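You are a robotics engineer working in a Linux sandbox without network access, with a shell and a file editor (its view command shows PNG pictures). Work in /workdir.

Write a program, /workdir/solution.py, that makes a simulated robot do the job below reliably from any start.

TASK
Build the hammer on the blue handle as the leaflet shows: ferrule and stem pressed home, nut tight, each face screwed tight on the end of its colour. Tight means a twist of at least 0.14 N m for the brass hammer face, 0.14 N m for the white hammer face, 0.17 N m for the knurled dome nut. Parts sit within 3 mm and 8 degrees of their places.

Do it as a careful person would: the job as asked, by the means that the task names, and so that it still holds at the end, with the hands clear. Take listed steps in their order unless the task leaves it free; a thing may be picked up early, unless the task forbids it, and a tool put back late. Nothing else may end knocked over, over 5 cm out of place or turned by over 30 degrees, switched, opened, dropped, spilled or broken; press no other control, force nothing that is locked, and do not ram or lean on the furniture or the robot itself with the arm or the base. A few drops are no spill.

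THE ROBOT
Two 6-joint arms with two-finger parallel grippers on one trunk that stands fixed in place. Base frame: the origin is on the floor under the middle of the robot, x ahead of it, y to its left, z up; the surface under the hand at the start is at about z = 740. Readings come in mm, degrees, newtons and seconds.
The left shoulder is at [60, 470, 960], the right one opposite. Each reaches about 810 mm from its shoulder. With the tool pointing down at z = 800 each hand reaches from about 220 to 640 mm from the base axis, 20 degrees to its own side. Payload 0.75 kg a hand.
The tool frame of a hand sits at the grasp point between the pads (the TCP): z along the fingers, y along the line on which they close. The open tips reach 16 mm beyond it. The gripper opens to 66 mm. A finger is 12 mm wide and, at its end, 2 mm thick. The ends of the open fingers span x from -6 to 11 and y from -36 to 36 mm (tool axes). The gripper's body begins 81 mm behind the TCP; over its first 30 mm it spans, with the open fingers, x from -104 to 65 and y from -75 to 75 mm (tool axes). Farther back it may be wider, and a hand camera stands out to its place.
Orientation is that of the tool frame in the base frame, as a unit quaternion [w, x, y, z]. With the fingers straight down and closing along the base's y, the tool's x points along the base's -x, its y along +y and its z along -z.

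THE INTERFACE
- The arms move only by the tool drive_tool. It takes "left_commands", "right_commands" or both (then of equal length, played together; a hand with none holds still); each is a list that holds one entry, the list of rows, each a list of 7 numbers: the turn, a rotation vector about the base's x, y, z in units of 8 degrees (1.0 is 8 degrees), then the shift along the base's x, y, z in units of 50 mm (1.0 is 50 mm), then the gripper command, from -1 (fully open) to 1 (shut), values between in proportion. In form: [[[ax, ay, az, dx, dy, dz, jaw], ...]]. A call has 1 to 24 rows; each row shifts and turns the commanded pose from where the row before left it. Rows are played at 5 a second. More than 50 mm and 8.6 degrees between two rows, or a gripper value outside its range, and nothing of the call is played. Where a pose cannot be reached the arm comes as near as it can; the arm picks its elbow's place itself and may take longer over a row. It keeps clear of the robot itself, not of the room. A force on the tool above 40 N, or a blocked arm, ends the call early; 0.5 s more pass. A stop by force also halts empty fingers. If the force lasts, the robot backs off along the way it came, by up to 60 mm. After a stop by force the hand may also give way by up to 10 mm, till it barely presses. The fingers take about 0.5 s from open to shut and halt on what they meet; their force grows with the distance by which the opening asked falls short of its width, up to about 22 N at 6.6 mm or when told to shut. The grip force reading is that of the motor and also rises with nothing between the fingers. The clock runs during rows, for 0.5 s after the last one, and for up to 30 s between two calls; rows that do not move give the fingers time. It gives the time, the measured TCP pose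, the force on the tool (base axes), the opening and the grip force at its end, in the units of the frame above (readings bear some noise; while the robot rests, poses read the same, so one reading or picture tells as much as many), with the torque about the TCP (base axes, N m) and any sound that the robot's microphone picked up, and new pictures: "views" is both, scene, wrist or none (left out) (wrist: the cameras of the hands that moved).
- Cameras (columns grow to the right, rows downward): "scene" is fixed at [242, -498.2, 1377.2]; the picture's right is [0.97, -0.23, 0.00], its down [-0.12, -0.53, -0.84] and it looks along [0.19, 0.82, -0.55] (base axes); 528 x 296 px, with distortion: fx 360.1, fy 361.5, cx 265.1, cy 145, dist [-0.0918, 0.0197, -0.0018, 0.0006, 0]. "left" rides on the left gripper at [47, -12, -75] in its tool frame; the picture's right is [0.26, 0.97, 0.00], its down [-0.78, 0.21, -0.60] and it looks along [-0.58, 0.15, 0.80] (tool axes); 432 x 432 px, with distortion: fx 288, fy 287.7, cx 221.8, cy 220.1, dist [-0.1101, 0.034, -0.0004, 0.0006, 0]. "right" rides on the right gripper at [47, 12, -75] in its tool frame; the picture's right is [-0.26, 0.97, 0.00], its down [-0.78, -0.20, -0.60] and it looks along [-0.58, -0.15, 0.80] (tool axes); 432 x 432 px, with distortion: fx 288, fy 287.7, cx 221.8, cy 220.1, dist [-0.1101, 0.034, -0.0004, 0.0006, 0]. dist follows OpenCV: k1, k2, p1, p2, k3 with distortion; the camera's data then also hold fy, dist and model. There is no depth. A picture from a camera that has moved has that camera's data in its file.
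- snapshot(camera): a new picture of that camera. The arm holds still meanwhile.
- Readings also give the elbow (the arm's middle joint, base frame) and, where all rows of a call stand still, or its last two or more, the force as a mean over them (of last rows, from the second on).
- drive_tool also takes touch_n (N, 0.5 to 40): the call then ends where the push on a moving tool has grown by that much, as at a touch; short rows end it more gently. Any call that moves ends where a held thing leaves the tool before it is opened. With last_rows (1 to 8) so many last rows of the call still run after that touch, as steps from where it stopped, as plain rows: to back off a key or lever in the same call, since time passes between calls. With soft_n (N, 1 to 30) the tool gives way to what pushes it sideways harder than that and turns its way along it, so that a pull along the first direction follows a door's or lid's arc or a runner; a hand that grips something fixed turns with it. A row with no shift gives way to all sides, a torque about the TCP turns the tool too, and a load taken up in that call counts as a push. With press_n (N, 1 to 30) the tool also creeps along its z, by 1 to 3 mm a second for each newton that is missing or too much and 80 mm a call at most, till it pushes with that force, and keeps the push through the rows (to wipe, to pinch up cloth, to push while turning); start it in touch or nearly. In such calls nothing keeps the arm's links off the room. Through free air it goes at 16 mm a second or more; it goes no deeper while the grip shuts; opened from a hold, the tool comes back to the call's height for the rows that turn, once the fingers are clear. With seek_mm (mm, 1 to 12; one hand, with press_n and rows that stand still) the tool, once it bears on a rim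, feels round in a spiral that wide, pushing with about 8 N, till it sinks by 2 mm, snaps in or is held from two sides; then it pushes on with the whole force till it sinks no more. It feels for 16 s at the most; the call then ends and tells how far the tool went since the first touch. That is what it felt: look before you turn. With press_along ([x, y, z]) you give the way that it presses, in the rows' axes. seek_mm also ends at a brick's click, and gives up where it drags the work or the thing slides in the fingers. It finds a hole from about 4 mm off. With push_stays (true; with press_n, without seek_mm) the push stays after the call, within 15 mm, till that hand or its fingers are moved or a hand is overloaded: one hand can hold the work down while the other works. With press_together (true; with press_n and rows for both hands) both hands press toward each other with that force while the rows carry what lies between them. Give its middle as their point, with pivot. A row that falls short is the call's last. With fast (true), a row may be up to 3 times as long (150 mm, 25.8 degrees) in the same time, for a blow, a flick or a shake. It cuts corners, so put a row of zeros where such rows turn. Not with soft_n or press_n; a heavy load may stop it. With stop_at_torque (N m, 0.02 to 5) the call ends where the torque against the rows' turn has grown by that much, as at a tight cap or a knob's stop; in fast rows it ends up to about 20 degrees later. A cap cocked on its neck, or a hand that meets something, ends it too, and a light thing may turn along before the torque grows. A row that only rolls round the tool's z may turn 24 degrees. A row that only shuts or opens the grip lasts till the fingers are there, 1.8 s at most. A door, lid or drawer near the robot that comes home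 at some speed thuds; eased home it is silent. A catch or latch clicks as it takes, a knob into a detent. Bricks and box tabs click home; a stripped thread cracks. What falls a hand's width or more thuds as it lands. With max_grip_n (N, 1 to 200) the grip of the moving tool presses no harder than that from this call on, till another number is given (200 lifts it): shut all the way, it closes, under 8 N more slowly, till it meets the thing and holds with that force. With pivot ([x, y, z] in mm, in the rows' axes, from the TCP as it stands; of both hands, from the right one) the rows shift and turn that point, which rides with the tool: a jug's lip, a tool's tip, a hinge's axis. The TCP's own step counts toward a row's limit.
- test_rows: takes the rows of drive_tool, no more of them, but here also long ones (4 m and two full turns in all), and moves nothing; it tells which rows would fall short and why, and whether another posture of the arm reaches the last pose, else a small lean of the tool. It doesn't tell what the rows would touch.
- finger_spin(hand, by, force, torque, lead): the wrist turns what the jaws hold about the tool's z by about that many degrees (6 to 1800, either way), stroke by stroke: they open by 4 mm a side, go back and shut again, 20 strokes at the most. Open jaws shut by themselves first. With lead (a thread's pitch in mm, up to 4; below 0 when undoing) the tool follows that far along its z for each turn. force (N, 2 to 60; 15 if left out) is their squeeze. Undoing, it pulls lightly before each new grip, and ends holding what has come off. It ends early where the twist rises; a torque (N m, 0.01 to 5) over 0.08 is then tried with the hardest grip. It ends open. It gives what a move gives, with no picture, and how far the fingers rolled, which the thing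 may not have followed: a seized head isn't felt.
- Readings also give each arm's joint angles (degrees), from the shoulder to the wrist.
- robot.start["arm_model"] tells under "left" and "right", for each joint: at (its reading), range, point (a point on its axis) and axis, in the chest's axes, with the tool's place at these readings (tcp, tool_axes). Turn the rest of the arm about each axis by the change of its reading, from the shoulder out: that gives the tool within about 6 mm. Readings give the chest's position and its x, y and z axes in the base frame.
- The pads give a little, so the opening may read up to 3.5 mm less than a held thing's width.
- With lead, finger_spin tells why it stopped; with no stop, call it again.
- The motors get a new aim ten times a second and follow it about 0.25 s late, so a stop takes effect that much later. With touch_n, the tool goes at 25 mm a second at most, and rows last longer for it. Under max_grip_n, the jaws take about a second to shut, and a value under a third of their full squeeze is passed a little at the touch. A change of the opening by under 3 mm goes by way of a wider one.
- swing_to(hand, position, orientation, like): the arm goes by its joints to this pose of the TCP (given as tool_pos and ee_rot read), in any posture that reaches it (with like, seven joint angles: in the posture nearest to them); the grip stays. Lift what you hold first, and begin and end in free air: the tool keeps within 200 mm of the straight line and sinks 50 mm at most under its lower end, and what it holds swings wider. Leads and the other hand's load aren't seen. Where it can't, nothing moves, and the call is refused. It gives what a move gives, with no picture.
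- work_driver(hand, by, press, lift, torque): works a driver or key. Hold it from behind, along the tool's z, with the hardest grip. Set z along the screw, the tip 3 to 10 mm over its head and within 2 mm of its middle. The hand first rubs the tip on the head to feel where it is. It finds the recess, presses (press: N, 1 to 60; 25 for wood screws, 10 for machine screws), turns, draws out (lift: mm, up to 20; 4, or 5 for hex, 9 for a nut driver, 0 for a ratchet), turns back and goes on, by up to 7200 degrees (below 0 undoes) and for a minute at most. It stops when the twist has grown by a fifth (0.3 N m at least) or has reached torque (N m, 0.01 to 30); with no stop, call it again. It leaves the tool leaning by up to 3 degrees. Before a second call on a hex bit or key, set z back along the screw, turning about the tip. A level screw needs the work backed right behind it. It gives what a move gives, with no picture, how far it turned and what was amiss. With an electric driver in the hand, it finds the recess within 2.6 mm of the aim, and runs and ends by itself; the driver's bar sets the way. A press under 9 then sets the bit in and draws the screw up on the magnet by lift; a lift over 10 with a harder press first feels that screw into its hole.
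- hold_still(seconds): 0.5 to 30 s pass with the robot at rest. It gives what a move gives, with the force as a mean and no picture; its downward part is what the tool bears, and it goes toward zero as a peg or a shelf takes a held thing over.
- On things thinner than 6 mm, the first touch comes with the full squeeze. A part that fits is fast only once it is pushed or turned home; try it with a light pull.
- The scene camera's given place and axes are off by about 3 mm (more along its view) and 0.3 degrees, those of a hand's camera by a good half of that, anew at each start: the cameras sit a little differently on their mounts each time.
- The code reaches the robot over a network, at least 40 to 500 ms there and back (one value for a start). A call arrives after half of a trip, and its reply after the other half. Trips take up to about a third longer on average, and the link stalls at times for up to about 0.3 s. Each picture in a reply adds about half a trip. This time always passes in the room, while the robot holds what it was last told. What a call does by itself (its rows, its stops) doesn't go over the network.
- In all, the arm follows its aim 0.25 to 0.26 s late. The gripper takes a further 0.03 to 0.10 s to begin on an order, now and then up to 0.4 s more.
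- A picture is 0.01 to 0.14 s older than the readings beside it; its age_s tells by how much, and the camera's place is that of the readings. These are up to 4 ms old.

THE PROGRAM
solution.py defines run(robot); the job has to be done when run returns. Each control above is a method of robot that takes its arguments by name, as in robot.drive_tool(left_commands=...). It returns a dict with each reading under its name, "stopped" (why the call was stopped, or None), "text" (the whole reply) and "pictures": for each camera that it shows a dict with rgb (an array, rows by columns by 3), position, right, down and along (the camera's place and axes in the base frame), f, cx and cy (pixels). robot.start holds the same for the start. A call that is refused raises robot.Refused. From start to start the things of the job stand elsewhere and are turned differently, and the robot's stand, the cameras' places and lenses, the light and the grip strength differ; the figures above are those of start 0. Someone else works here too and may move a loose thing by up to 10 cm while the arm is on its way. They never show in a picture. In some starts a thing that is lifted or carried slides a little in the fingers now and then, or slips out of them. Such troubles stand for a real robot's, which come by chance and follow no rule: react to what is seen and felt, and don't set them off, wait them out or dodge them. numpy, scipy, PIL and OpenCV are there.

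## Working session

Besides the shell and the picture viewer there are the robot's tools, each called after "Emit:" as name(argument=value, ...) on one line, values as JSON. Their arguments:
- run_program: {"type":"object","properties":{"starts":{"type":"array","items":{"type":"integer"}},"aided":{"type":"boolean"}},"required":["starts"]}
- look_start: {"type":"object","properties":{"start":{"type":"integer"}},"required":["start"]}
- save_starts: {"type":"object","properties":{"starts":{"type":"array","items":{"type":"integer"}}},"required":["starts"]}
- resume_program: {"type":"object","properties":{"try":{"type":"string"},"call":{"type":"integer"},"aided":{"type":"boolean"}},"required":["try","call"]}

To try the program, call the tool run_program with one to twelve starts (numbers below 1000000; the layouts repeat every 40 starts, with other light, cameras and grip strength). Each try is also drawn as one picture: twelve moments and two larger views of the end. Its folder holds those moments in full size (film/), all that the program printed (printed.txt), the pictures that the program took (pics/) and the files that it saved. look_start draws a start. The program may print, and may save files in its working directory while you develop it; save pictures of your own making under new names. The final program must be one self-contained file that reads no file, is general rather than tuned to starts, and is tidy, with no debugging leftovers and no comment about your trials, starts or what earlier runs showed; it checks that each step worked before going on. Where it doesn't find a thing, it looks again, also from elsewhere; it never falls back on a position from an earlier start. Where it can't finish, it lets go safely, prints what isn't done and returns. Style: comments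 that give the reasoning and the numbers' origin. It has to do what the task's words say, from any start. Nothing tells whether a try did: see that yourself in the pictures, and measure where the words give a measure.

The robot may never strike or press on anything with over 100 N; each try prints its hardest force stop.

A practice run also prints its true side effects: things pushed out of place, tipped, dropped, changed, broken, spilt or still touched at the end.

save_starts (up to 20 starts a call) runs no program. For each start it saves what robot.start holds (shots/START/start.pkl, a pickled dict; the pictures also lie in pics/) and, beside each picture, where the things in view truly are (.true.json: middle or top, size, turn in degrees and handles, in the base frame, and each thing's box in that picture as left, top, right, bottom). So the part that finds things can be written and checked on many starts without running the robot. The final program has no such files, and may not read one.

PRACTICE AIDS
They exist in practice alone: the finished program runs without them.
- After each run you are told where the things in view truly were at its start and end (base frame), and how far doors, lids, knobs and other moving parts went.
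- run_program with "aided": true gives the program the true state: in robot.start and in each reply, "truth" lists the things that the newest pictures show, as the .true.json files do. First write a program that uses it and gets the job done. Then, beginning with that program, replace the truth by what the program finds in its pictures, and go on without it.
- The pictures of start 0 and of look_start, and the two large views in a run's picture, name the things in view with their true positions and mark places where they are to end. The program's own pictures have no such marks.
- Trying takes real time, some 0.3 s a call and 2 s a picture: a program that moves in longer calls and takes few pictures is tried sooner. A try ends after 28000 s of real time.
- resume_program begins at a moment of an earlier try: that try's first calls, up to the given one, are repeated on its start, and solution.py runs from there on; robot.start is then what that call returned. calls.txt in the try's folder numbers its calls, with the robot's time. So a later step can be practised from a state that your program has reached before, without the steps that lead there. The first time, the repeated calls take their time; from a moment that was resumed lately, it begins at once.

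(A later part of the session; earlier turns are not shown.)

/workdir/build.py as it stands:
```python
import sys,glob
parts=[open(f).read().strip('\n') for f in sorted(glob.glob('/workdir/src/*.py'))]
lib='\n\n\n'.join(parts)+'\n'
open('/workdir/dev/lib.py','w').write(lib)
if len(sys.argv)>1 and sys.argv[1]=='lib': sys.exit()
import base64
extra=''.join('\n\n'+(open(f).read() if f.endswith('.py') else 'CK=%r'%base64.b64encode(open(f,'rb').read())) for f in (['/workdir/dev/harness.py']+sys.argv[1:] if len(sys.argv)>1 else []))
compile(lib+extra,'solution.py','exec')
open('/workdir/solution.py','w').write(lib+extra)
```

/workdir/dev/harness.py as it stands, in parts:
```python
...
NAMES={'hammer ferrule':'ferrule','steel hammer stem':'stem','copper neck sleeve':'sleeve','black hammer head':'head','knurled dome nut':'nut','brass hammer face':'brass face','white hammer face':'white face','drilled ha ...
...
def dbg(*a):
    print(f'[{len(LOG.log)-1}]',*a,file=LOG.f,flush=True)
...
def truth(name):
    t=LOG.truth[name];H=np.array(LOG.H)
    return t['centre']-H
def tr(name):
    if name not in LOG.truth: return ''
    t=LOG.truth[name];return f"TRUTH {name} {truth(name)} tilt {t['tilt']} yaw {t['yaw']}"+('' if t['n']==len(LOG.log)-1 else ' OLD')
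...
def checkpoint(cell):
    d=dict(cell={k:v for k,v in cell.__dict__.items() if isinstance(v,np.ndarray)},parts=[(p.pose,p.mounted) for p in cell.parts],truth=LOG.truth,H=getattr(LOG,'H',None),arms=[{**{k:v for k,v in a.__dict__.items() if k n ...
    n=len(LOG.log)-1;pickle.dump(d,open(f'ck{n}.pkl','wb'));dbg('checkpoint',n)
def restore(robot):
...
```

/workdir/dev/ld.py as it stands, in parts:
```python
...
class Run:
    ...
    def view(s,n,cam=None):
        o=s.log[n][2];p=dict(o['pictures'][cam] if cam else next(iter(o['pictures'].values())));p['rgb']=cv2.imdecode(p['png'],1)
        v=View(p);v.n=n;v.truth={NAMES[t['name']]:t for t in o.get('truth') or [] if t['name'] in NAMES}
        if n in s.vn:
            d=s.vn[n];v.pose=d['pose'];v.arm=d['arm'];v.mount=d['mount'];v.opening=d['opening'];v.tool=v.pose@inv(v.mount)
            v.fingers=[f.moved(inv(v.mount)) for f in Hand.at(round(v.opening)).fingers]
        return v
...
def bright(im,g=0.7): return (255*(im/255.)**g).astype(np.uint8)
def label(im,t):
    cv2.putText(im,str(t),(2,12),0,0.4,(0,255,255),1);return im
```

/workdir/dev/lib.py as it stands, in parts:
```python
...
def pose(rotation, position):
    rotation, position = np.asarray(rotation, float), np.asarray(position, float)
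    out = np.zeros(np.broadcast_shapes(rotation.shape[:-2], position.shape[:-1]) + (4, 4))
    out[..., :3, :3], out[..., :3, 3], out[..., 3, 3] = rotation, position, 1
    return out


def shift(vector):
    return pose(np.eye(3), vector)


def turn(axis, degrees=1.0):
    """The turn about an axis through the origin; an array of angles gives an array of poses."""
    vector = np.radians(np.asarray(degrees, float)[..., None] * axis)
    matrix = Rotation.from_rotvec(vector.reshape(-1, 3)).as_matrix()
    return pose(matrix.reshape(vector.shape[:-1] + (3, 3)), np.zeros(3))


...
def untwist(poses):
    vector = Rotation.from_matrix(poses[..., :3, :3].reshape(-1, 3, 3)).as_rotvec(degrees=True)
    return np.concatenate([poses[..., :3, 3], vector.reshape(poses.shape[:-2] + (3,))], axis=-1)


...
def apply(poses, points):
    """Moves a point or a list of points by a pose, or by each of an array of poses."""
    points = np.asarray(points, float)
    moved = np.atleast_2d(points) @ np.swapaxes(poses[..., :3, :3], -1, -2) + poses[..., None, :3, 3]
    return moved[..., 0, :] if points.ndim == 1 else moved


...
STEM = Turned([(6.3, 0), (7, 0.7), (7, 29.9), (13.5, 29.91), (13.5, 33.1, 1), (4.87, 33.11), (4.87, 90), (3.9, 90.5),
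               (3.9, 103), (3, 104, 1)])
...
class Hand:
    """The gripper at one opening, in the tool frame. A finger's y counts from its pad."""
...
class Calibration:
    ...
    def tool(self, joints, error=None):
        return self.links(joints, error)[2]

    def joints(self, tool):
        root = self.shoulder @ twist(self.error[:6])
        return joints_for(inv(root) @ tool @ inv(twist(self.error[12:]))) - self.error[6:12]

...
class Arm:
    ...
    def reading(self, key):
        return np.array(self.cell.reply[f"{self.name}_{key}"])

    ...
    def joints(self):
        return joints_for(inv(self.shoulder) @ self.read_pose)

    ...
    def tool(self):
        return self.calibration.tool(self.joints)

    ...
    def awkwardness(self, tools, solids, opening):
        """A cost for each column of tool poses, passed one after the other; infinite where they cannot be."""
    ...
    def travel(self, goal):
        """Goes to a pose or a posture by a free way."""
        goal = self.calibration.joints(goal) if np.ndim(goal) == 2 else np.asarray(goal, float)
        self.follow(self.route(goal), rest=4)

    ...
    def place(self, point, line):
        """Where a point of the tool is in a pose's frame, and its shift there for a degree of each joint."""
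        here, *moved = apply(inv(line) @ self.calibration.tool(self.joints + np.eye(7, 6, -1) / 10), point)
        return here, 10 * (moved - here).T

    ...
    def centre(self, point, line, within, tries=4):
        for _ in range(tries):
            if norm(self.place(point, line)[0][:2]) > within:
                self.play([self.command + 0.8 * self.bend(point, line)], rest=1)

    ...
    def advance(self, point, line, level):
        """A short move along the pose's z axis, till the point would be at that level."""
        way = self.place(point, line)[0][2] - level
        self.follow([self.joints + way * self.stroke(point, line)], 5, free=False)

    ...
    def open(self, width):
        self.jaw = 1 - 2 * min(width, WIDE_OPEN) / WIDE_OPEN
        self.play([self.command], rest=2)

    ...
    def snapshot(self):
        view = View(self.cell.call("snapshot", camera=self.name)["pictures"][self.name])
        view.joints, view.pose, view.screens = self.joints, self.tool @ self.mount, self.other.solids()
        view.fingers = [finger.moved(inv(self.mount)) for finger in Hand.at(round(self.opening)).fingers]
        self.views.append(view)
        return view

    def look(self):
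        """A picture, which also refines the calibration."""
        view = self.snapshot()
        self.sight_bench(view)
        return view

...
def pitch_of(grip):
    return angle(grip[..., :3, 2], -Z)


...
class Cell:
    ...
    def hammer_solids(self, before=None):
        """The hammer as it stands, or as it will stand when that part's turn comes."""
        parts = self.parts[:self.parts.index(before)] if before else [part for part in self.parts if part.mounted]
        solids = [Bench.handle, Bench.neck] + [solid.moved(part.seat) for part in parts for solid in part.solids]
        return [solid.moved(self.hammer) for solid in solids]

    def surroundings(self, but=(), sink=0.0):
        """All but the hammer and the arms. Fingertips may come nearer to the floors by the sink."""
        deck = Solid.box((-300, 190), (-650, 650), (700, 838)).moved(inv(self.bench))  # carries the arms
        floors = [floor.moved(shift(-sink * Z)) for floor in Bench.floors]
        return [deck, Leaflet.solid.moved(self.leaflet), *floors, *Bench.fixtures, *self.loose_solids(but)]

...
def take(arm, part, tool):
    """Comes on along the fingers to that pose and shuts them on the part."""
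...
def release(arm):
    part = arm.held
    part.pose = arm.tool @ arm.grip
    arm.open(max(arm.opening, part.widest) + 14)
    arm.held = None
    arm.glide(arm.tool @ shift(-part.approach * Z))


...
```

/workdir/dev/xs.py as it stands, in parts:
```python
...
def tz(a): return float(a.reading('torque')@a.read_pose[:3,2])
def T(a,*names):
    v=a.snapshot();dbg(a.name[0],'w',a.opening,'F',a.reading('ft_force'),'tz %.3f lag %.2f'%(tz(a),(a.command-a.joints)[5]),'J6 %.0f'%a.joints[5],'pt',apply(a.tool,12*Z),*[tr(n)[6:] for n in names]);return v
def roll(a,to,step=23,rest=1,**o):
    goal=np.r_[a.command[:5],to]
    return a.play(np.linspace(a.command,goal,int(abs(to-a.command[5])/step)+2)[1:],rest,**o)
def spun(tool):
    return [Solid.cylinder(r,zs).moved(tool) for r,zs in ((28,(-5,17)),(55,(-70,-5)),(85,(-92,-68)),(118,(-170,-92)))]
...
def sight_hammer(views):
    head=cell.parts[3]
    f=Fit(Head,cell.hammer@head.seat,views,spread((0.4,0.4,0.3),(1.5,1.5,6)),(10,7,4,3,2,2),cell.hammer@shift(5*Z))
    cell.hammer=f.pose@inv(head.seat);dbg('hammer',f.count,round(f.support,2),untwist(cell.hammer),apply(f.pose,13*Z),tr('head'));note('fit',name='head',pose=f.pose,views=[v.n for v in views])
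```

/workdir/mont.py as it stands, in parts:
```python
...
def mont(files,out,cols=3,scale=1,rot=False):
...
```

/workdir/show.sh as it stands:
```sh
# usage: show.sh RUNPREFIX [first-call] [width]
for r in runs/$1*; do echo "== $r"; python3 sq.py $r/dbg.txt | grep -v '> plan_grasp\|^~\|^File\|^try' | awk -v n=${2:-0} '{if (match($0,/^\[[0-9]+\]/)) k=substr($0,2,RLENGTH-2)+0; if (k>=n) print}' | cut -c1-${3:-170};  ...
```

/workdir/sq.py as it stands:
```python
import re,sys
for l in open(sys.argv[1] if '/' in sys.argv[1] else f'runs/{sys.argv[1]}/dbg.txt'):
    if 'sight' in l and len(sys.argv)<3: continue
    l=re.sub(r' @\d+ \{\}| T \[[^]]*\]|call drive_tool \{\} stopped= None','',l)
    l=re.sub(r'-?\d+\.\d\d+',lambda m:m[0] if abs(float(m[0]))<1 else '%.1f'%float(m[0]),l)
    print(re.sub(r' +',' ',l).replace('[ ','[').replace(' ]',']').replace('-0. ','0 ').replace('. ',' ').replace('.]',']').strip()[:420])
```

View /workdir/v/a.png

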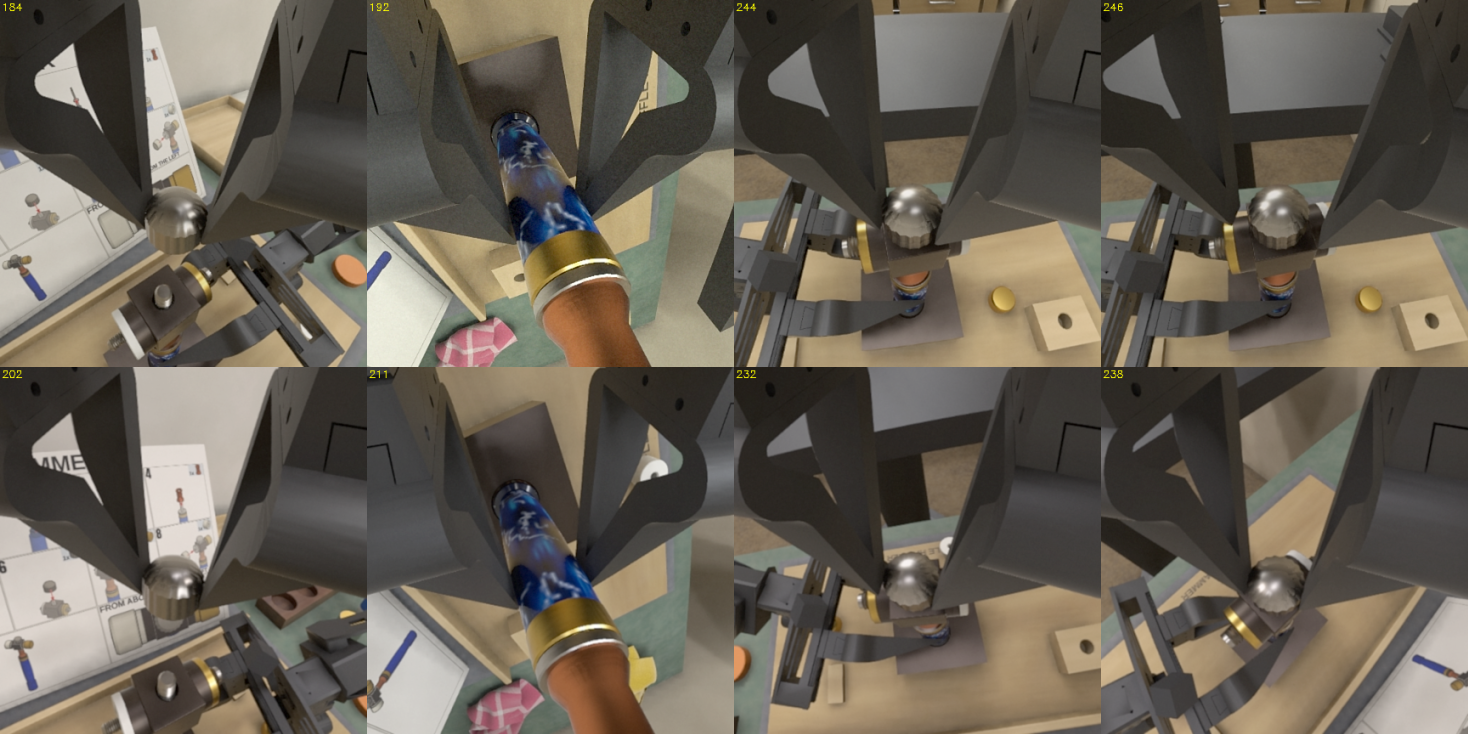

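```bash
cd /workdir && cat > dev/x10.py <<'E'
def S(a,t=''):
    R=a.other
    dbg(t,'w',a.opening,'tz %.3f lag %.2f'%(tz(a),(a.command-a.joints)[5]),'J6 %.1f'%a.joints[5],'pt',apply(a.tool,12*Z),'Rtq',R.reading('torque'),'Ryaw %.2f'%untwist(R.tool@inv(R0))[5])
def main(robot):
    global R0
    cell=restore(robot);L,R=cell.arms;p=cell.parts[4];R0=R.tool
    roll(L,-160);T(L,'nut');at=shift(truth('nut'))
    L.centre(np.array([3,0,12.]),at,0.7);L.open(0);T(L,'nut')
    o=roll(L,160,15,rest=0,stop_at_torque=0.12);S(L);T(L,'nut','handle')
    for k in range(16):
        roll(L,L.command[5]+(1.5 if k<8 else 4),rest=3);S(L)
        if k%2: L.snapshot();dbg(tr('nut'),tr('handle'))
    for k in range(16):
        roll(L,L.command[5]-1.5,rest=3);S(L,'back')
        if k%2: L.snapshot();dbg(tr('nut'),tr('handle'))
E
python3 build.py runs/030_start13/ck246.pkl dev/xc.py dev/xs.py dev/x10.py
```

```text
(no output)
```

Emit:
resume_program(try="030_start13", call=246, aided=true)

```text
start 13: the program ran to its end; ended at 505 s after 56 calls; force stops 0; side effects: hammer handle is still touched; hammer nut is still touched; picture: runs/031_start13/film.png
truly, at the start (base frame, mm): copper neck sleeve middle [499.0, 224.0, 771.0], turned 168.0 degrees; black hammer head middle [477.0, -30.0, 775.0], turned 108.0 degrees; hammer ferrule middle [354.0, 102.0, 760.0], turned -64.0 degrees; steel hammer stem middle [411.0, 300.0, 806.0], turned 119.0 degrees; knurled dome nut middle [317.0, 33.0, 763.0], turned -126.0 degrees; brass hammer face middle [443.0, 213.0, 763.0], turned 145.0 degrees; white hammer face middle [348.0, -59.0, 763.0], turned 50.0 degrees; drilled hammer handle middle [435.0, 105.0, 833.0], turned -90.0 degrees; orange tin lid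 middle [350.0, -198.0, 747.0], turned -90.0 degrees; orange tin lid middle [440.0, -198.0, 747.0], turned -90.0 degrees; steel holding block middle [435.0, 105.0, 772.0], turned -90.0 degrees; hammer parts board middle [425.0, 105.0, 761.0], turned -90.0 degrees; small wax tin middle [350.0, -285.0, 758.0], turned -90.0 degrees; yellow duster middle [393.0, 537.0, 761.0], its own corners [[438.0, 429.0, 741.0], [432.0, 508.0, 741.0], [341.0, 626.0, 743.0], [391.0, 446.0, 750.0]], 19% lying open; small wax tin middle [440.0, -285.0, 758.0], turned -90.0 degrees; pink cloth middle [636.0, 484.0, 764.0], its own corners [[641.0, 591.0, 741.0], [630.0, 497.0, 741.0], [574.0, 446.0, 782.0], [620.0, 550.0, 751.0]], 23% lying open
truly, at the end (base frame, mm): copper neck sleeve middle [433.0, 108.0, 928.0], turned 156.0 degrees; black hammer head middle [432.0, 109.0, 958.0], turned -38.0 degrees; hammer ferrule middle [433.0, 108.0, 901.0], turned -65.0 degrees; steel hammer stem middle [432.0, 108.0, 929.0], turned -18.0 degrees; knurled dome nut middle [431.0, 109.0, 980.0], turned -98.0 degrees; brass hammer face middle [443.0, 213.0, 763.0], turned 145.0 degrees; white hammer face middle [348.0, -59.0, 763.0], turned 50.0 degrees; drilled hammer handle middle [434.0, 107.0, 834.0], turned -90.0 degrees; steel holding block middle [435.0, 106.0, 772.0], turned -90.0 degrees; hammer parts board middle [425.0, 105.0, 761.0], turned -90.0 degrees; hammer leaflet middle [684.0, 100.0, 875.0], turned -85.0 degrees; orange tin lid middle [440.0, -198.0, 747.0], turned -90.0 degrees; orange tin lid middle [350.0, -198.0, 747.0], turned -90.0 degrees; brown polish stand middle [540.0, -306.0, 755.0], turned -90.0 degrees; pink cloth middle [636.0, 484.0, 764.0], its own corners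 [[641.0, 591.0, 741.0], [630.0, 497.0, 741.0], [574.0, 446.0, 782.0], [620.0, 550.0, 751.0]], 23% lying open
calls 57 real 153 cpu 1
```

```bash
cd /workdir && bash show.sh 031 0 260 | sed 's/TRUTH //g'
```

```text
== runs/031_start13
[2] l w 35.6 F [7.4 -7.3 1.5] tz 0.119 lag -0.47 J6 -160 pt [-0.16 2.3 230.3] nut [0 3 227] tilt 1 yaw 89.0
[6] l w 23.0 F [-7 7.8 -3.1] tz -0.117 lag -0.40 J6 -160 pt [-1.8 6.2 230.8] nut [0 3 227] tilt 1 yaw 89.0
[7] call drive_tool {'stop_at_torque': 0.12} stopped= stopped in row 20 (left hand): the held thing left the tool; the commanded pose is now the measured one stopped in row 20 (left hand): the held thing left the tool; the commanded pose is now the measured on
[7] w 0.0 tz 0.097 lag 0.00 J6 110.1 pt [6.4 13.2 231.6] Rtq [0 -0.31 -0.17] Ryaw 0.52
[8] l w 0.0 F [-5.2 4.5 -3.2] tz 0.097 lag 0.00 J6 110 pt [6.4 13.2 231.6] nut [-6 5 226] tilt 2 yaw -98.0 handle [-2 2 80] tilt 2 yaw -90.0
[9] w 0.0 tz -0.094 lag 0.67 J6 110.9 pt [6.4 13.3 231.6] Rtq [0.09 -0.14 -0.04] Ryaw 0.54
[10] w 0.0 tz -0.107 lag 0.76 J6 112.3 pt [6.7 13.1 231.5] Rtq [0.07 -0.07 0.01] Ryaw 0.54
[11] nut [-6 5 226] tilt 2 yaw -98.0 handle [-2 2 80] tilt 2 yaw -90.0
[12] w 0.0 tz -0.083 lag 0.87 J6 113.7 pt [7.2 12.6 231.6] Rtq [0.02 -0.03 0] Ryaw 0.69
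[13] w 0.0 tz 0.007 lag 0.42 J6 115.7 pt [6.9 13.1 231.4] Rtq [-0.01 -0.07 0] Ryaw 0.54
[14] nut [-6 5 226] tilt 2 yaw -98.0 handle [-2 2 80] tilt 2 yaw -90.0
[15] w 0.0 tz -0.100 lag 0.78 J6 116.8 pt [7.2 12.9 231.4] Rtq [0.05 -0.07 0.01] Ryaw 0.69
[16] w 0.0 tz -0.096 lag 0.61 J6 118.5 pt [6.2 13.8 232.4] Rtq [0.02 -0.06 0.03] Ryaw 0.69
[17] nut [-6 5 226] tilt 2 yaw -98.0 handle [-2 2 80] tilt 2 yaw -90.0
[18] w 0.0 tz -0.106 lag 0.93 J6 119.7 pt [6.2 13.7 232.5] Rtq [0.04 -0.07 -0.01] Ryaw 0.54
[19] w 0.0 tz -0.096 lag 0.78 J6 121.3 pt [6.4 13.6 232.5] Rtq [0.02 -0.08 0.01] Ryaw 0.54
[20] nut [-5 5 226] tilt 2 yaw -98.0 handle [-2 2 80] tilt 2 yaw -90.0
[21] w 0.0 tz -0.127 lag 0.84 J6 125.2 pt [6.7 13.5 232.3] Rtq [-0.01 -0.04 -0.07] Ryaw 0.54
[22] w 0.0 tz -0.148 lag 0.78 J6 129.3 pt [7.0 13.1 232.3] Rtq [-0.01 -0.07 -0.04] Ryaw 0.64
[23] nut [-6 5 226] tilt 2 yaw -98.0 handle [-2 2 80] tilt 2 yaw -90.0
[24] w 0.0 tz -0.148 lag 0.75 J6 133.3 pt [6.9 13.3 232.4] Rtq [-0.04 -0.08 -0.02] Ryaw 0.64
[25] w 0.0 tz -0.142 lag 0.53 J6 137.6 pt [6.5 14 232.8] Rtq [0 -0.11 -0.02] Ryaw 0.64
[26] nut [-6 5 226] tilt 2 yaw -98.0 handle [-2 2 80] tilt 2 yaw -90.0
[27] w 0.0 tz -0.118 lag 0.64 J6 141.4 pt [6.0 14.1 232.5] Rtq [-0.03 -0.05 0.04] Ryaw 0.64
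[28] w 0.0 tz -0.113 lag 0.55 J6 145.5 pt [6.4 13.8 234.5] Rtq [-0.02 -0.06 0.04] Ryaw 0.54
[29] nut [-5 5 226] tilt 2 yaw -98.0 handle [-2 2 80] tilt 2 yaw -90.0
[30] w 0.0 tz -0.139 lag 0.53 J6 149.6 pt [6.5 13.4 234.3] Rtq [-0.01 -0.07 0.01] Ryaw 0.54
[31] w 0.0 tz -0.119 lag 0.22 J6 153.9 pt [6.4 13.3 234.1] Rtq [-0.01 -0.07 0.08] Ryaw 0.64
[32] nut [-5 5 226] tilt 2 yaw -98.0 handle [-2 2 80] tilt 2 yaw -90.0
[33] back w 0.0 tz 0.081 lag -0.35 J6 152.9 pt [6.2 13.7 234.1] Rtq [-0.03 -0.07 0.06] Ryaw 0.64
[34] back w 0.0 tz 0.068 lag -0.02 J6 151.1 pt [6.2 13.8 234.2] Rtq [0.02 -0.1 0.03] Ryaw 0.58
[35] nut [-5 5 226] tilt 2 yaw -98.0 handle [-1 2 80] tilt 2 yaw -90.0
[36] back w 0.0 tz 0.101 lag -0.27 J6 149.9 pt [6.3 13.8 234.2] Rtq [0 -0.09 0.02] Ryaw 0.58
[37] back w 0.0 tz 0.090 lag -0.14 J6 148.2 pt [6.4 13.7 234.1] Rtq [-0.02 -0.05 0.04] Ryaw 0.58
[38] nut [-5 5 226] tilt 2 yaw -98.0 handle [-1 2 80] tilt 2 yaw -90.0
[39] back w 0.0 tz 0.105 lag -0.27 J6 146.8 pt [6.8 13.5 234.1] Rtq [0 -0.04 0.04] Ryaw 0.58
[40] back w 0.0 tz 0.101 lag -0.28 J6 145.4 pt [6.7 13.6 233.7] Rtq [0 -0.06 0.03] Ryaw 0.58
[41] nut [-5 5 226] tilt 2 yaw -98.0 handle [-1 2 80] tilt 2 yaw -90.0
[42] back w 0.0 tz 0.106 lag -0.16 J6 143.7 pt [7.1 13.2 233.5] Rtq [-0.03 -0.06 0.04] Ryaw 0.58
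[43] back w 0.0 tz 0.127 lag -0.20 J6 142.3 pt [7.9 13.7 233.5] Rtq [0.01 -0.05 0.03] Ryaw 0.58
[44] nut [-5 4 226] tilt 2 yaw -98.0 handle [-1 2 80] tilt 2 yaw -90.0
[45] back w 0.0 tz 0.100 lag -0.14 J6 140.7 pt [7.5 13.7 231.5] Rtq [0 -0.07 0.01] Ryaw 0.58
[46] back w 0.0 tz 0.084 lag -0.17 J6 139.3 pt [7.5 13.8 231.5] Rtq [0.03 -0.07 0.05] Ryaw 0.58
[47] nut [-5 4 226] tilt 2 yaw -98.0 handle [-1 2 80] tilt 2 yaw -90.0
[48] back w 0.0 tz 0.077 lag -0.08 J6 137.7 pt [7.3 14.1 231.6] Rtq [-0.03 -0.05 0.07] Ryaw 0.58
[49] back w 0.0 tz 0.131 lag -0.23 J6 136.3 pt [8.4 13.6 231.2] Rtq [-0.02 -0.02 -0.05] Ryaw 0.50
[50] nut [-4 4 226] tilt 1 yaw -98.0 handle [-1 2 80] tilt 1 yaw -90.0
[51] back w 0.0 tz 0.142 lag -0.09 J6 134.7 pt [8.3 14.0 231.3] Rtq [-0.01 0.01 0.07] Ryaw 0.50
[52] back w 0.0 tz 0.093 lag -0.10 J6 133.2 pt [7.9 13.9 231.3] Rtq [0.01 0.01 0.04] Ryaw 0.50
[53] nut [-4 4 226] tilt 1 yaw -98.0 handle [-1 2 80] tilt 1 yaw -90.0
[54] back w 0.0 tz 0.084 lag -0.22 J6 131.8 pt [7.6 14.3 231.1] Rtq [0 -0.05 0.01] Ryaw 0.50
[55] back w 0.0 tz 0.073 lag 0.00 J6 130.1 pt [8.1 14.8 230.2] Rtq [-0.01 0.15 0.12] Ryaw 0.47
[56] nut [-4 4 226] tilt 1 yaw -98.0 handle [-1 2 80] tilt 1 yaw -90.0
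```

```bash
cd /workdir && cat > dev/x10.py <<'E'
def S(a,t=''):
    R=a.other;a.snapshot()
    dbg(t,'w',a.opening,'tz %.3f lag %.2f'%(tz(a),(a.command-a.joints)[5]),'J6 %.1f'%a.joints[5],'nut in hand',apply(inv(a.tool),truth('nut')),'Rtz',R.reading('torque')[2],'yaw',LOG.truth['nut']['yaw'],LOG.truth['stem']['yaw'],LOG.truth['handle']['yaw'])
def main(robot):
    cell=restore(robot);L,R=cell.arms;p=cell.parts[4]
    roll(L,-160);T(L,'nut');at=shift(truth('nut'))
    L.centre(np.array([3,0,12.]),at,0.7);L.open(0);T(L,'nut')
    o=roll(L,-10,rest=3);S(L)
    for k in range(18):
        roll(L,L.command[5]+3,rest=3);S(L)
    for k in range(6):
        roll(L,L.command[5]-2.5,rest=3);S(L,'back')
E
python3 build.py runs/030_start13/ck246.pkl dev/xc.py dev/xs.py dev/x10.py
```

```text
(no output)
```

Emit:
resume_program(try="030_start13", call=246, aided=true)

```text
start 13: the program ran to its end; ended at 493 s after 57 calls; force stops 0; side effects: hammer handle is still touched; hammer nut is still touched; picture: runs/032_start13/film.png
truly, at the start (base frame, mm): copper neck sleeve middle [499.0, 224.0, 771.0], turned 168.0 degrees; black hammer head middle [477.0, -30.0, 775.0], turned 108.0 degrees; hammer ferrule middle [354.0, 102.0, 760.0], turned -64.0 degrees; steel hammer stem middle [411.0, 300.0, 806.0], turned 119.0 degrees; knurled dome nut middle [317.0, 33.0, 763.0], turned -126.0 degrees; brass hammer face middle [443.0, 213.0, 763.0], turned 145.0 degrees; white hammer face middle [348.0, -59.0, 763.0], turned 50.0 degrees; drilled hammer handle middle [435.0, 105.0, 833.0], turned -90.0 degrees; orange tin lid middle [350.0, -198.0, 747.0], turned -90.0 degrees; orange tin lid middle [440.0, -198.0, 747.0], turned -90.0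 degrees; steel holding block middle [435.0, 105.0, 772.0], turned -90.0 degrees; hammer parts board middle [425.0, 105.0, 761.0], turned -90.0 degrees; small wax tin middle [350.0, -285.0, 758.0], turned -90.0 degrees; yellow duster middle [393.0, 537.0, 761.0], its own corners [[438.0, 429.0, 741.0], [432.0, 508.0, 741.0], [341.0, 626.0, 743.0], [391.0, 446.0, 750.0]], 19% lying open; small wax tin middle [440.0, -285.0, 758.0], turned -90.0 degrees; pink cloth middle [636.0, 484.0, 764.0], its own corners [[641.0, 591.0, 741.0], [630.0, 497.0, 741.0], [574.0, 446.0, 782.0], [620.0, 550.0, 751.0]], 23% lying open
truly, at the end (base frame, mm): copper neck sleeve middle [433.0, 110.0, 928.0], turned 152.0 degrees; black hammer head middle [433.0, 111.0, 958.0], turned -69.0 degrees; hammer ferrule middle [433.0, 109.0, 901.0], turned -65.0 degrees; steel hammer stem middle [432.0, 110.0, 929.0], turned -22.0 degrees; knurled dome nut middle [432.0, 112.0, 980.0], turned -87.0 degrees; brass hammer face middle [443.0, 213.0, 763.0], turned 145.0 degrees; white hammer face middle [348.0, -59.0, 763.0], turned 50.0 degrees; drilled hammer handle middle [433.0, 107.0, 834.0], turned -90.0 degrees; steel holding block middle [435.0, 105.0, 772.0], turned -90.0 degrees; hammer parts board middle [425.0, 105.0, 761.0], turned -90.0 degrees; hammer leaflet middle [684.0, 100.0, 875.0], turned -85.0 degrees; orange tin lid middle [350.0, -198.0, 747.0], turned -90.0 degrees; brown polish stand middle [540.0, -306.0, 755.0], turned -90.0 degrees; pink cloth middle [636.0, 484.0, 764.0], its own corners [[641.0, 591.0, 741.0], [630.0, 497.0, 741.0], [574.0, 446.0, 782.0], [620.0, 550.0, 751.0]], 23% lying open; yellow duster middle [393.0, 537.0, 761.0], its own corners [[438.0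, 429.0, 741.0], [432.0, 508.0, 741.0], [341.0, 626.0, 743.0], [391.0, 446.0, 750.0]], 19% lying open
calls 58 real 108 cpu 1
```

```bash
cd /workdir && bash show.sh 032 0 160 | sed 's/TRUTH //g'
```

```text
== runs/032_start13
[2] l w 35.6 F [5.8 -4.5 0.7] tz 0.091 lag -0.57 J6 -159 pt [-0.36 0.9 231.5] nut [0 3 227] tilt 1 yaw 89.0
[7] l w 23.0 F [4.1 -4.2 0.6] tz -0.102 lag -0.36 J6 -160 pt [-1.1 5.6 231.6] nut [0 3 227] tilt 1 yaw 89.0
[9] w 23.0 tz -0.153 lag 0.51 J6 -10.5 nut in hand [2.2 0.09 17.6] Rtz -0.11 yaw -60.0 -4.0 -90.0
[11] w 23.0 tz -0.179 lag 0.49 J6 -7.5 nut in hand [3.0 0.33 18.0] Rtz -0.03 yaw -63.0 -5.0 -90.0
[13] w 23.0 tz -0.153 lag 0.50 J6 -4.5 nut in hand [2.7 0.27 17.9] Rtz 0.03 yaw -66.0 -6.0 -90.0
[15] w 23.0 tz -0.142 lag 0.17 J6 -1.2 nut in hand [2.7 0.24 17.9] Rtz 0.0 yaw -69.0 -7.0 -90.0
[17] w 23.0 tz -0.133 lag 0.33 J6 1.7 nut in hand [2.7 0.12 17.9] Rtz 0.0 yaw -72.0 -8.0 -90.0
[19] w 23.0 tz -0.164 lag 0.35 J6 4.6 nut in hand [2.8 0.05 17.9] Rtz -0.01 yaw -75.0 -9.0 -90.0
[21] w 23.0 tz -0.194 lag 0.39 J6 7.6 nut in hand [2.6 0.57 18.2] Rtz -0.08 yaw -77.0 -10.0 -90.0
[23] w 22.7 tz -0.158 lag 0.42 J6 10.6 nut in hand [2.4 0.52 18.1] Rtz -0.01 yaw -79.0 -12.0 -90.0
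[25] w 22.7 tz -0.188 lag 0.61 J6 13.4 nut in hand [2.2 0.53 18.1] Rtz -0.04 yaw -81.0 -13.0 -90.0
[27] w 22.7 tz -0.155 lag 0.40 J6 16.6 nut in hand [1.7 -0.18 18.1] Rtz -0.06 yaw -83.0 -15.0 -90.0
[29] w 22.7 tz -0.164 lag 0.32 J6 19.7 nut in hand [1.3 -0.13 18.1] Rtz -0.09 yaw -84.0 -16.0 -90.0
[31] w 22.7 tz -0.191 lag 0.34 J6 22.7 nut in hand [1.6 -0.38 18.1] Rtz -0.15 yaw -86.0 -18.0 -90.0
[33] w 22.7 tz -0.156 lag 0.43 J6 25.6 nut in hand [1.3 -0.33 18.1] Rtz -0.04 yaw -87.0 -19.0 -90.0
[35] w 22.7 tz -0.157 lag 0.21 J6 28.8 nut in hand [1.0 0.44 18.1] Rtz -0.08 yaw -88.0 -20.0 -90.0
[37] w 22.7 tz -0.129 lag 0.19 J6 31.8 nut in hand [0.95 0.45 18.2] Rtz -0.06 yaw -90.0 -22.0 -90.0
[39] w 22.7 tz -0.154 lag 0.23 J6 34.8 nut in hand [1.1 0.22 18.2] Rtz -0.11 yaw -93.0 -24.0 -90.0
[41] w 22.7 tz -0.168 lag 0.37 J6 37.6 nut in hand [1.3 -0.03 18.2] Rtz -0.08 yaw -95.0 -26.0 -90.0
[43] w 22.7 tz -0.154 lag 0.43 J6 40.6 nut in hand [1.1 0.01 18.2] Rtz -0.08 yaw -98.0 -28.0 -90.0
[45] w 22.7 tz -0.176 lag 0.23 J6 43.8 nut in hand [0.24 -0.25 18.1] Rtz -0.02 yaw -101.0 -30.0 -90.0
[47] back w 22.7 tz 0.179 lag -0.73 J6 42.2 nut in hand [0.38 -0.23 18.0] Rtz -0.1 yaw -99.0 -29.0 -90.0
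[49] back w 22.7 tz 0.162 lag -0.71 J6 39.7 nut in hand [0.49 -0.31 18.2] Rtz -0.06 yaw -97.0 -27.0 -90.0
[51] back w 22.7 tz 0.159 lag -0.70 J6 37.2 nut in hand [0.34 -0.19 18.3] Rtz -0.08 yaw -94.0 -26.0 -90.0
[53] back w 22.7 tz 0.157 lag -0.82 J6 34.8 nut in hand [1.2 0.11 18.3] Rtz -0.07 yaw -92.0 -25.0 -90.0
[55] back w 22.7 tz 0.161 lag -0.63 J6 32.1 nut in hand [1.1 0.24 18.3] Rtz -0.03 yaw -89.0 -23.0 -90.0
[57] back w 22.7 tz 0.170 lag -0.50 J6 29.5 nut in hand [0.86 0.34 18.4] Rtz -0.05 yaw -87.0 -22.0 -90.0
```

```bash
cd /workdir && cat > t.py <<'E'
from dev.ld import *
for name,n0 in [('030_start13',150),('030_start23',150),('028_start6',0),('031_start13',0)]:
  r=Run(name);print(name);last=None
  for n,(c,a,o) in enumerate(r.log):
    t={NAMES[t['name']]:t for t in o.get('truth') or [] if t['name'] in NAMES}
    if n>=n0 and 'nut' in t:
        s=[(k,t[k]['yaw']) for k in ('nut','stem','sleeve','ferrule','handle') if k in t]
        if s!=last: print(n,o.get('time_s'),*[f'{a} {b:.0f}' for a,b in s])
        last=s
        if name[:3]=='031' and n>12: break
print(t['nut'],t['head'])
r=Run('032_start13')
ims=[label(bright(x.view(n).rgb[::-1,::-1,::-1].copy()),n) for x,n in ((r,2),(r,7),(r,9),(r,45))]
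mont(ims,'v/a.png',4,0.85)
E
python3 t.py
```

```text
030_start13
150 301.1 nut -126 stem -5 sleeve 174 ferrule -66 handle -91
165 325.6 nut -127 stem -5 sleeve 174 ferrule -66 handle -91
166 327.8 nut -128 stem -5 sleeve 174 ferrule -66 handle -91
168 332.4 nut -67 stem -5 sleeve 174 ferrule -66 handle -91
190 362.9 nut -67 stem -5 sleeve 169 ferrule -66 handle -91
193 367.1 nut -156 stem -5 sleeve 170 ferrule -65 handle -91
202 380.3 nut -115 stem -5 sleeve 170 ferrule -65 handle -91
210 392.2 nut -74 stem -5 sleeve 170 ferrule -65 handle -91
218 404.2 nut -35 stem -5 sleeve 170 ferrule -65 handle -91
226 416.1 nut 6 stem -5 sleeve 170 ferrule -65 handle -91
235 429.1 nut 50 stem -5 sleeve 170 ferrule -65 handle -91
236 None nut 49 stem -5 sleeve 170 ferrule -65 handle -91
243 441.1 nut 89 stem -4 sleeve 170 ferrule -65 handle -91
251 453.2 nut -90 stem -7 sleeve 167 ferrule -65 handle -90
030_start23
150 269.7 nut 115 stem -74 sleeve 65 ferrule 176 handle -90
174 314.4 nut 115 stem -74 sleeve 65 ferrule 176
176 319.9 nut 115 stem -74 sleeve 65 ferrule 176 handle -90
183 328.4 nut 114 stem -74 sleeve 65 ferrule 176 handle -90
184 330.6 nut 115 stem -74 sleeve 65 ferrule 176 handle -90
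186 334.4 nut 129 stem -74 sleeve 65 ferrule 176 handle -90
201 356.7 nut 129 stem -74 sleeve 65 ferrule 175 handle -90
203 358.7 nut 125 stem -74 sleeve 65 ferrule 176 handle -90
209 364.8 nut 125 stem -74 sleeve 65 ferrule 175 handle -90
212 367.7 nut 82 stem -74 sleeve 65 ferrule 176 handle -90
222 381.0 nut 110 stem -74 sleeve 65 ferrule 175 handle -90
229 390.1 nut 110 stem -74 sleeve 64 ferrule 175 handle -90
231 393.7 nut 145 stem -74 sleeve 64 ferrule 175 handle -91
239 404.1 nut -18 stem -74 sleeve 64 ferrule 175 handle -91
028_start6
0 340.9 nut 44 stem -14 sleeve -98 ferrule -169 handle -89
1 None nut 44 stem -14 ferrule -169 handle -89
3 343.1 nut 43 stem -14 ferrule -169 handle -89
8 348.7 nut 42 stem -14 ferrule -169 handle -89
10 351.7 nut -4 stem -21 ferrule -175 handle -96
12 353.6 nut -4 stem -21 ferrule -176 handle -96
13 355.1 nut -8 stem -22 ferrule -176 handle -97
15 357.0 nut -9 stem -22 ferrule -177 handle -97
16 358.4 nut -13 stem -22 ferrule -177 handle -97
20 363.6 nut -13 stem -23 ferrule -177 handle -98
26 None nut -13 stem -23 sleeve -107 ferrule -177 handle -98
33 441.2 nut -164 stem -93 sleeve -178 ferrule 112 handle -168
34 None nut -164 stem -93 ferrule 112 handle -168
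031_start13
0 442.9 nut 89 stem -4 sleeve 170 ferrule -65 handle -91
5 450.4 nut 89 stem -4 sleeve 170 ferrule -65 handle -90
7 456.2 nut -98 stem -18 sleeve 157 ferrule -65 handle -90
{'name': 'knurled dome nut', 'centre': [429.0, 110.0, 980.0], 'size': [24.0, 24.0, 18.0], 'yaw': -98.0, 'tilt': 2, 'foot_top_z': [971.0, 990.0]} {'name': 'black hammer head', 'centre': [430.0, 110.0, 958.0], 'size': [26.0, 28.0, 64.0], 'yaw': -37.0, 'tilt': 89, 'foot_top_z': [944.0, 972.0]}
```

View /workdir/v/a.png

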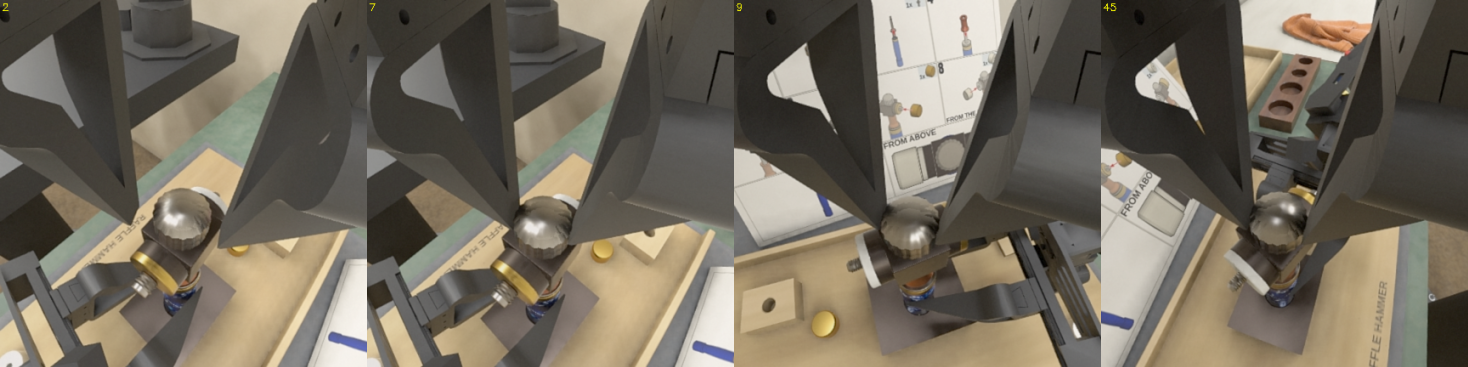

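```bash
cd /workdir
cat >> dev/xs.py <<'E'
def hold_head(a,keep_off):
    h=cell.parts[3];h.pose=cell.hammer@h.seat
    grips=np.array([shift((Hand.PAD_X,0,16))@turn(Y,180+p)@shift(-12*Z)@turn(Z,f) for p in (70,80,90,100,-70,-80,-90,-100) for f in (90,-90)])
    tools=h.pose@inv(grips);h.approach=50
    c=a.awkwardness(np.array([tools@shift(-b*Z) for b in (h.approach,30,0)]),cell.surroundings()+cell.hammer_solids()[:2]+keep_off,50)
    k=c.argmin();dbg('hold',c[k],pitch_of(grips[k]),a.calibration.joints(tools[k]),tools[k][:3,3],tools[k][:3,0])
    a.open(50);a.travel(tools[k]@shift(-h.approach*Z));sight_hammer([a.look()]);h.pose=cell.hammer@h.seat;take(a,h,h.pose@inv(grips[k]))
def settle(a,at,point):
    for _ in range(4):
        if abs(a.place(point,at)[0][2])>1: a.advance(point,at,0)
        a.centre(point,at,0.8,2)
    dbg('settle',a.place(point,at)[0])
def S(a,t='',names=('nut','stem','sleeve','handle')):
    R=a.other;a.snapshot()
    dbg(t,'w',a.opening,R.opening,'tz %.3f lag %.2f'%(tz(a),(a.command-a.joints)[5]),'J6 %.1f'%a.joints[5],'in hand',apply(inv(a.tool),truth(names[0])),'yaw',*[int(LOG.truth[n]['yaw']) for n in names])
E
cat > dev/x10.py <<'E'
def main(robot):
    cell=restore(robot);L,R=cell.arms;p=cell.parts[4];R.held=cell.handle
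    release(R);roll(L,-100);sight_hammer([L.look()])
    hold_head(R,spun(L.tool)[1:])
    T(L,'nut');at=shift(truth('nut')-3*Z)
    settle(L,at,np.array([2,0,12.5]));checkpoint(cell);L.open(0);T(L,'nut')
    o=roll(L,30,rest=3);S(L)
    for k in range(16):
        roll(L,L.command[5]+8,rest=3);S(L)
    for k in range(4):
        roll(L,L.command[5]-6,rest=3);S(L,'back')
E
python3 build.py runs/030_start13/ck246.pkl dev/xc.py dev/xs.py dev/x10.py
```

```text
(no output)
```

Emit:
resume_program(try="030_start13", call=246, aided=true)

```text
start 13: the program ran to its end; ended at 518 s after 74 calls; force stops 0; side effects: hammer head is still touched; hammer nut is still touched; picture: runs/033_start13/film.png
truly, at the start (base frame, mm): copper neck sleeve middle [499.0, 224.0, 771.0], turned 168.0 degrees; black hammer head middle [477.0, -30.0, 775.0], turned 108.0 degrees; hammer ferrule middle [354.0, 102.0, 760.0], turned -64.0 degrees; steel hammer stem middle [411.0, 300.0, 806.0], turned 119.0 degrees; knurled dome nut middle [317.0, 33.0, 763.0], turned -126.0 degrees; brass hammer face middle [443.0, 213.0, 763.0], turned 145.0 degrees; white hammer face middle [348.0, -59.0, 763.0], turned 50.0 degrees; drilled hammer handle middle [435.0, 105.0, 833.0], turned -90.0 degrees; orange tin lid middle [350.0, -198.0, 747.0], turned -90.0 degrees; orange tin lid middle [440.0, -198.0, 747.0], turned -90.0 degrees; steel holding block middle [435.0, 105.0, 772.0], turned -90.0 degrees; hammer parts board middle [425.0, 105.0, 761.0], turned -90.0 degrees; small wax tin middle [350.0, -285.0, 758.0], turned -90.0 degrees; yellow duster middle [393.0, 537.0, 761.0], its own corners [[438.0, 429.0, 741.0], [432.0, 508.0, 741.0], [341.0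, 626.0, 743.0], [391.0, 446.0, 750.0]], 19% lying open; small wax tin middle [440.0, -285.0, 758.0], turned -90.0 degrees; pink cloth middle [636.0, 484.0, 764.0], its own corners [[641.0, 591.0, 741.0], [630.0, 497.0, 741.0], [574.0, 446.0, 782.0], [620.0, 550.0, 751.0]], 23% lying open
truly, at the end (base frame, mm): copper neck sleeve middle [435.0, 107.0, 929.0], turned 13.0 degrees; black hammer head middle [435.0, 106.0, 959.0], turned -35.0 degrees; hammer ferrule middle [436.0, 106.0, 902.0], turned 138.0 degrees; steel hammer stem middle [436.0, 107.0, 930.0], turned -162.0 degrees; knurled dome nut middle [436.0, 107.0, 981.0], turned -145.0 degrees; brass hammer face middle [443.0, 213.0, 763.0], turned 145.0 degrees; white hammer face middle [348.0, -59.0, 763.0], turned 50.0 degrees; drilled hammer handle middle [435.0, 106.0, 834.0], turned 112.0 degrees; steel holding block middle [435.0, 105.0, 772.0], turned -90.0 degrees; hammer parts board middle [425.0, 105.0, 761.0], turned -90.0 degrees; hammer leaflet middle [684.0, 100.0, 875.0], turned -85.0 degrees; orange tin lid middle [440.0, -198.0, 747.0], turned -90.0 degrees; orange tin lid middle [350.0, -198.0, 747.0], turned -90.0 degrees
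calls 75 real 127 cpu 1
```

```bash
cd /workdir && bash show.sh 033 0 160 | sed 's/TRUTH //g'
```

```text
== runs/033_start13
[0] > release right t 443
[4] hammer 258 0.41 [-0.6 0.04 -0.69 0.13 0.51 3.1] [1.2 -0.39 203] head [0 1 204] tilt 90 yaw 114.0
[4] hold 0.08461275491414774 90.0 [41.5 50.4 69.9 116.5 57.6 57.1] [2.0 -16.4 198.5] [0.01 0 1]
[7] hammer 224 0.66 [-0.65 -0.65 -0.94 -1.2 -0.08 4.1] [-1.1 3.5 202.7] head [0 1 204] tilt 90 yaw 114.0
[7] > take right head t 454
[20] l w 35.6 F [1.6 0.3 -0.6] tz 0.124 lag -0.28 J6 -100 pt [-0.91 1.8 232.8] nut [0 1 227] tilt 0 yaw 88.0
[30] settle [0.25 1.2 -0.65]
[30] checkpoint 30
[32] l w 23.0 F [9.9 -11 2.4] tz 0.041 lag -0.24 J6 -100 pt [1.4 3.5 224.0] nut [0 1 227] tilt 0 yaw 89.0
[34] w 23.0 27.7 tz -0.087 lag 0.53 J6 29.5 in hand [4.0 0.63 9.4] yaw -41 -94 80 180
[36] w 23.0 27.7 tz -0.108 lag 0.26 J6 37.7 in hand [4.3 0.06 9.4] yaw -49 -102 73 172
[38] w 23.0 27.7 tz -0.075 lag 0.32 J6 45.7 in hand [4.3 -0.33 9.4] yaw -57 -110 65 164
[40] w 23.0 27.7 tz -0.103 lag 0.38 J6 53.6 in hand [3.5 0.26 9.5] yaw -65 -117 57 156
[42] w 23.0 27.7 tz -0.086 lag 0.44 J6 61.6 in hand [3.7 -0.61 9.4] yaw -73 -125 49 148
[44] w 23.0 27.7 tz -0.124 lag 0.57 J6 69.4 in hand [4.2 -0.3 9.4] yaw -81 -133 41 141
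[46] w 23.0 27.7 tz -0.117 lag 0.14 J6 77.9 in hand [3.2 -0.26 9.2] yaw -89 -141 34 133
[48] w 23.0 27.7 tz -0.089 lag 0.41 J6 85.6 in hand [3.8 -0.07 9.3] yaw -97 -148 26 125
[50] w 23.0 27.7 tz -0.138 lag 0.60 J6 93.4 in hand [3.8 -0.2 9.2] yaw -105 -156 18 118
[52] w 23.0 27.7 tz -0.121 lag 0.55 J6 101.4 in hand [3.6 -0.41 9.5] yaw -112 -164 10 110
[54] w 23.0 27.7 tz -0.118 lag 0.46 J6 109.5 in hand [3.5 -0.98 9.5] yaw -120 -171 4 103
[56] w 23.0 27.7 tz -0.175 lag 0.38 J6 117.6 in hand [3.8 0.33 9.5] yaw -129 -172 3 102
[58] w 23.0 27.7 tz -0.164 lag 0.58 J6 125.4 in hand [3.1 -0.94 9.8] yaw -136 -173 2 101
[60] w 23.0 27.7 tz -0.176 lag 0.62 J6 133.4 in hand [3.0 0.02 9.9] yaw -144 -173 2 101
[62] w 23.0 27.7 tz -0.122 lag 0.31 J6 141.7 in hand [3.0 0 10.0] yaw -152 -173 2 101
[64] w 23.0 27.7 tz -0.107 lag 0.53 J6 149.5 in hand [2.8 -0.16 10.1] yaw -160 -174 2 100
[66] w 23.0 27.7 tz -0.159 lag 0.47 J6 157.5 in hand [2.7 -0.1 10.1] yaw -168 -174 2 100
[68] back w 23.0 27.7 tz 0.106 lag -0.37 J6 152.4 in hand [3.6 -0.56 10.1] yaw -163 -172 3 101
[70] back w 23.0 27.7 tz 0.129 lag -0.37 J6 146.4 in hand [3.1 -0.01 10.1] yaw -157 -170 6 104
[72] back w 23.0 27.7 tz 0.107 lag -0.03 J6 140.0 in hand [3.0 -0.95 10.2] yaw -150 -164 11 110
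[74] back w 23.0 27.7 tz 0.125 lag -0.35 J6 134.3 in hand [3.4 -0.8 10.2] yaw -145 -162 13 112
```

```bash
cd /workdir && cat > dev/x10.py <<'E'
def main(robot):
    cell=restore(robot);L,R=cell.arms;p=cell.parts[4];R.held=cell.handle
    roll(L,-160);T(L,'nut');at=shift(truth('nut')-2*Z)
    settle(L,at,np.array([2,0,12.5]));L.open(0);S(L)
    for j in (-60,-30,0,30,60,90,120): roll(L,j,rest=1);S(L)
    L.open(36)
    release(R);roll(L,-100);sight_hammer([L.look()]);checkpoint(cell)
E
python3 build.py runs/030_start13/ck246.pkl dev/xc.py dev/xs.py dev/x10.py
```

```text
(no output)
```

Emit:
resume_program(try="030_start13", call=246, aided=true)

```text
start 13: the program ran to its end; ended at 463 s after 20 calls; force stops 0; side effects: hammer handle is still touched; hammer nut is still touched; picture: runs/034_start13/film.png
truly, at the start (base frame, mm): copper neck sleeve middle [499.0, 224.0, 771.0], turned 168.0 degrees; black hammer head middle [477.0, -30.0, 775.0], turned 108.0 degrees; hammer ferrule middle [354.0, 102.0, 760.0], turned -64.0 degrees; steel hammer stem middle [411.0, 300.0, 806.0], turned 119.0 degrees; knurled dome nut middle [317.0, 33.0, 763.0], turned -126.0 degrees; brass hammer face middle [443.0, 213.0, 763.0], turned 145.0 degrees; white hammer face middle [348.0, -59.0, 763.0], turned 50.0 degrees; drilled hammer handle middle [435.0, 105.0, 833.0], turned -90.0 degrees; orange tin lid middle [350.0, -198.0, 747.0], turned -90.0 degrees; orange tin lid middle [440.0, -198.0, 747.0], turned -90.0 degrees; steel holding block middle [435.0, 105.0, 772.0], turned -90.0 degrees; hammer parts board middle [425.0, 105.0, 761.0], turned -90.0 degrees; small wax tin middle [350.0, -285.0, 758.0], turned -90.0 degrees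; yellow duster middle [393.0, 537.0, 761.0], its own corners [[438.0, 429.0, 741.0], [432.0, 508.0, 741.0], [341.0, 626.0, 743.0], [391.0, 446.0, 750.0]], 19% lying open; small wax tin middle [440.0, -285.0, 758.0], turned -90.0 degrees; pink cloth middle [636.0, 484.0, 764.0], its own corners [[641.0, 591.0, 741.0], [630.0, 497.0, 741.0], [574.0, 446.0, 782.0], [620.0, 550.0, 751.0]], 23% lying open
truly, at the end (base frame, mm): copper neck sleeve middle [429.0, 110.0, 928.0], turned 154.0 degrees; black hammer head middle [428.0, 111.0, 958.0], turned -37.0 degrees; hammer ferrule middle [430.0, 109.0, 901.0], turned -66.0 degrees; steel hammer stem middle [428.0, 110.0, 929.0], turned -20.0 degrees; knurled dome nut middle [426.0, 112.0, 980.0], turned -107.0 degrees; brass hammer face middle [443.0, 213.0, 763.0], turned 145.0 degrees; white hammer face middle [348.0, -59.0, 763.0], turned 50.0 degrees; drilled hammer handle middle [432.0, 107.0, 834.0], turned -92.0 degrees; steel holding block middle [435.0, 105.0, 772.0], turned -90.0 degrees; hammer parts board middle [425.0, 105.0, 761.0], turned -90.0 degrees; hammer leaflet middle [684.0, 100.0, 875.0], turned -85.0 degrees; orange tin lid middle [350.0, -198.0, 747.0], turned -90.0 degrees; small wax tin middle [440.0, -285.0, 758.0], turned -90.0 degrees; brown polish stand middle [540.0, -306.0, 755.0], turned -90.0 degrees; pink cloth middle [636.0, 484.0, 764.0], its own corners [[641.0, 591.0, 741.0], [630.0, 497.0, 741.0], [574.0, 446.0, 782.0], [620.0, 550.0, 751.0]], 23% lying open; yellow duster middle [393.0, 537.0, 761.0], its own corners [[438.0, 429.0, 741.0], [432.0, 508.0, 741.0], [341.0, 626.0, 743.0], [391.0, 446.0, 750.0]], 19% lying open
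<run_path>.Trouble: stopped in row 3 (left hand): the held thing left the tool; the commanded pose is now the measured one
calls 21 real 48 cpu 1
```

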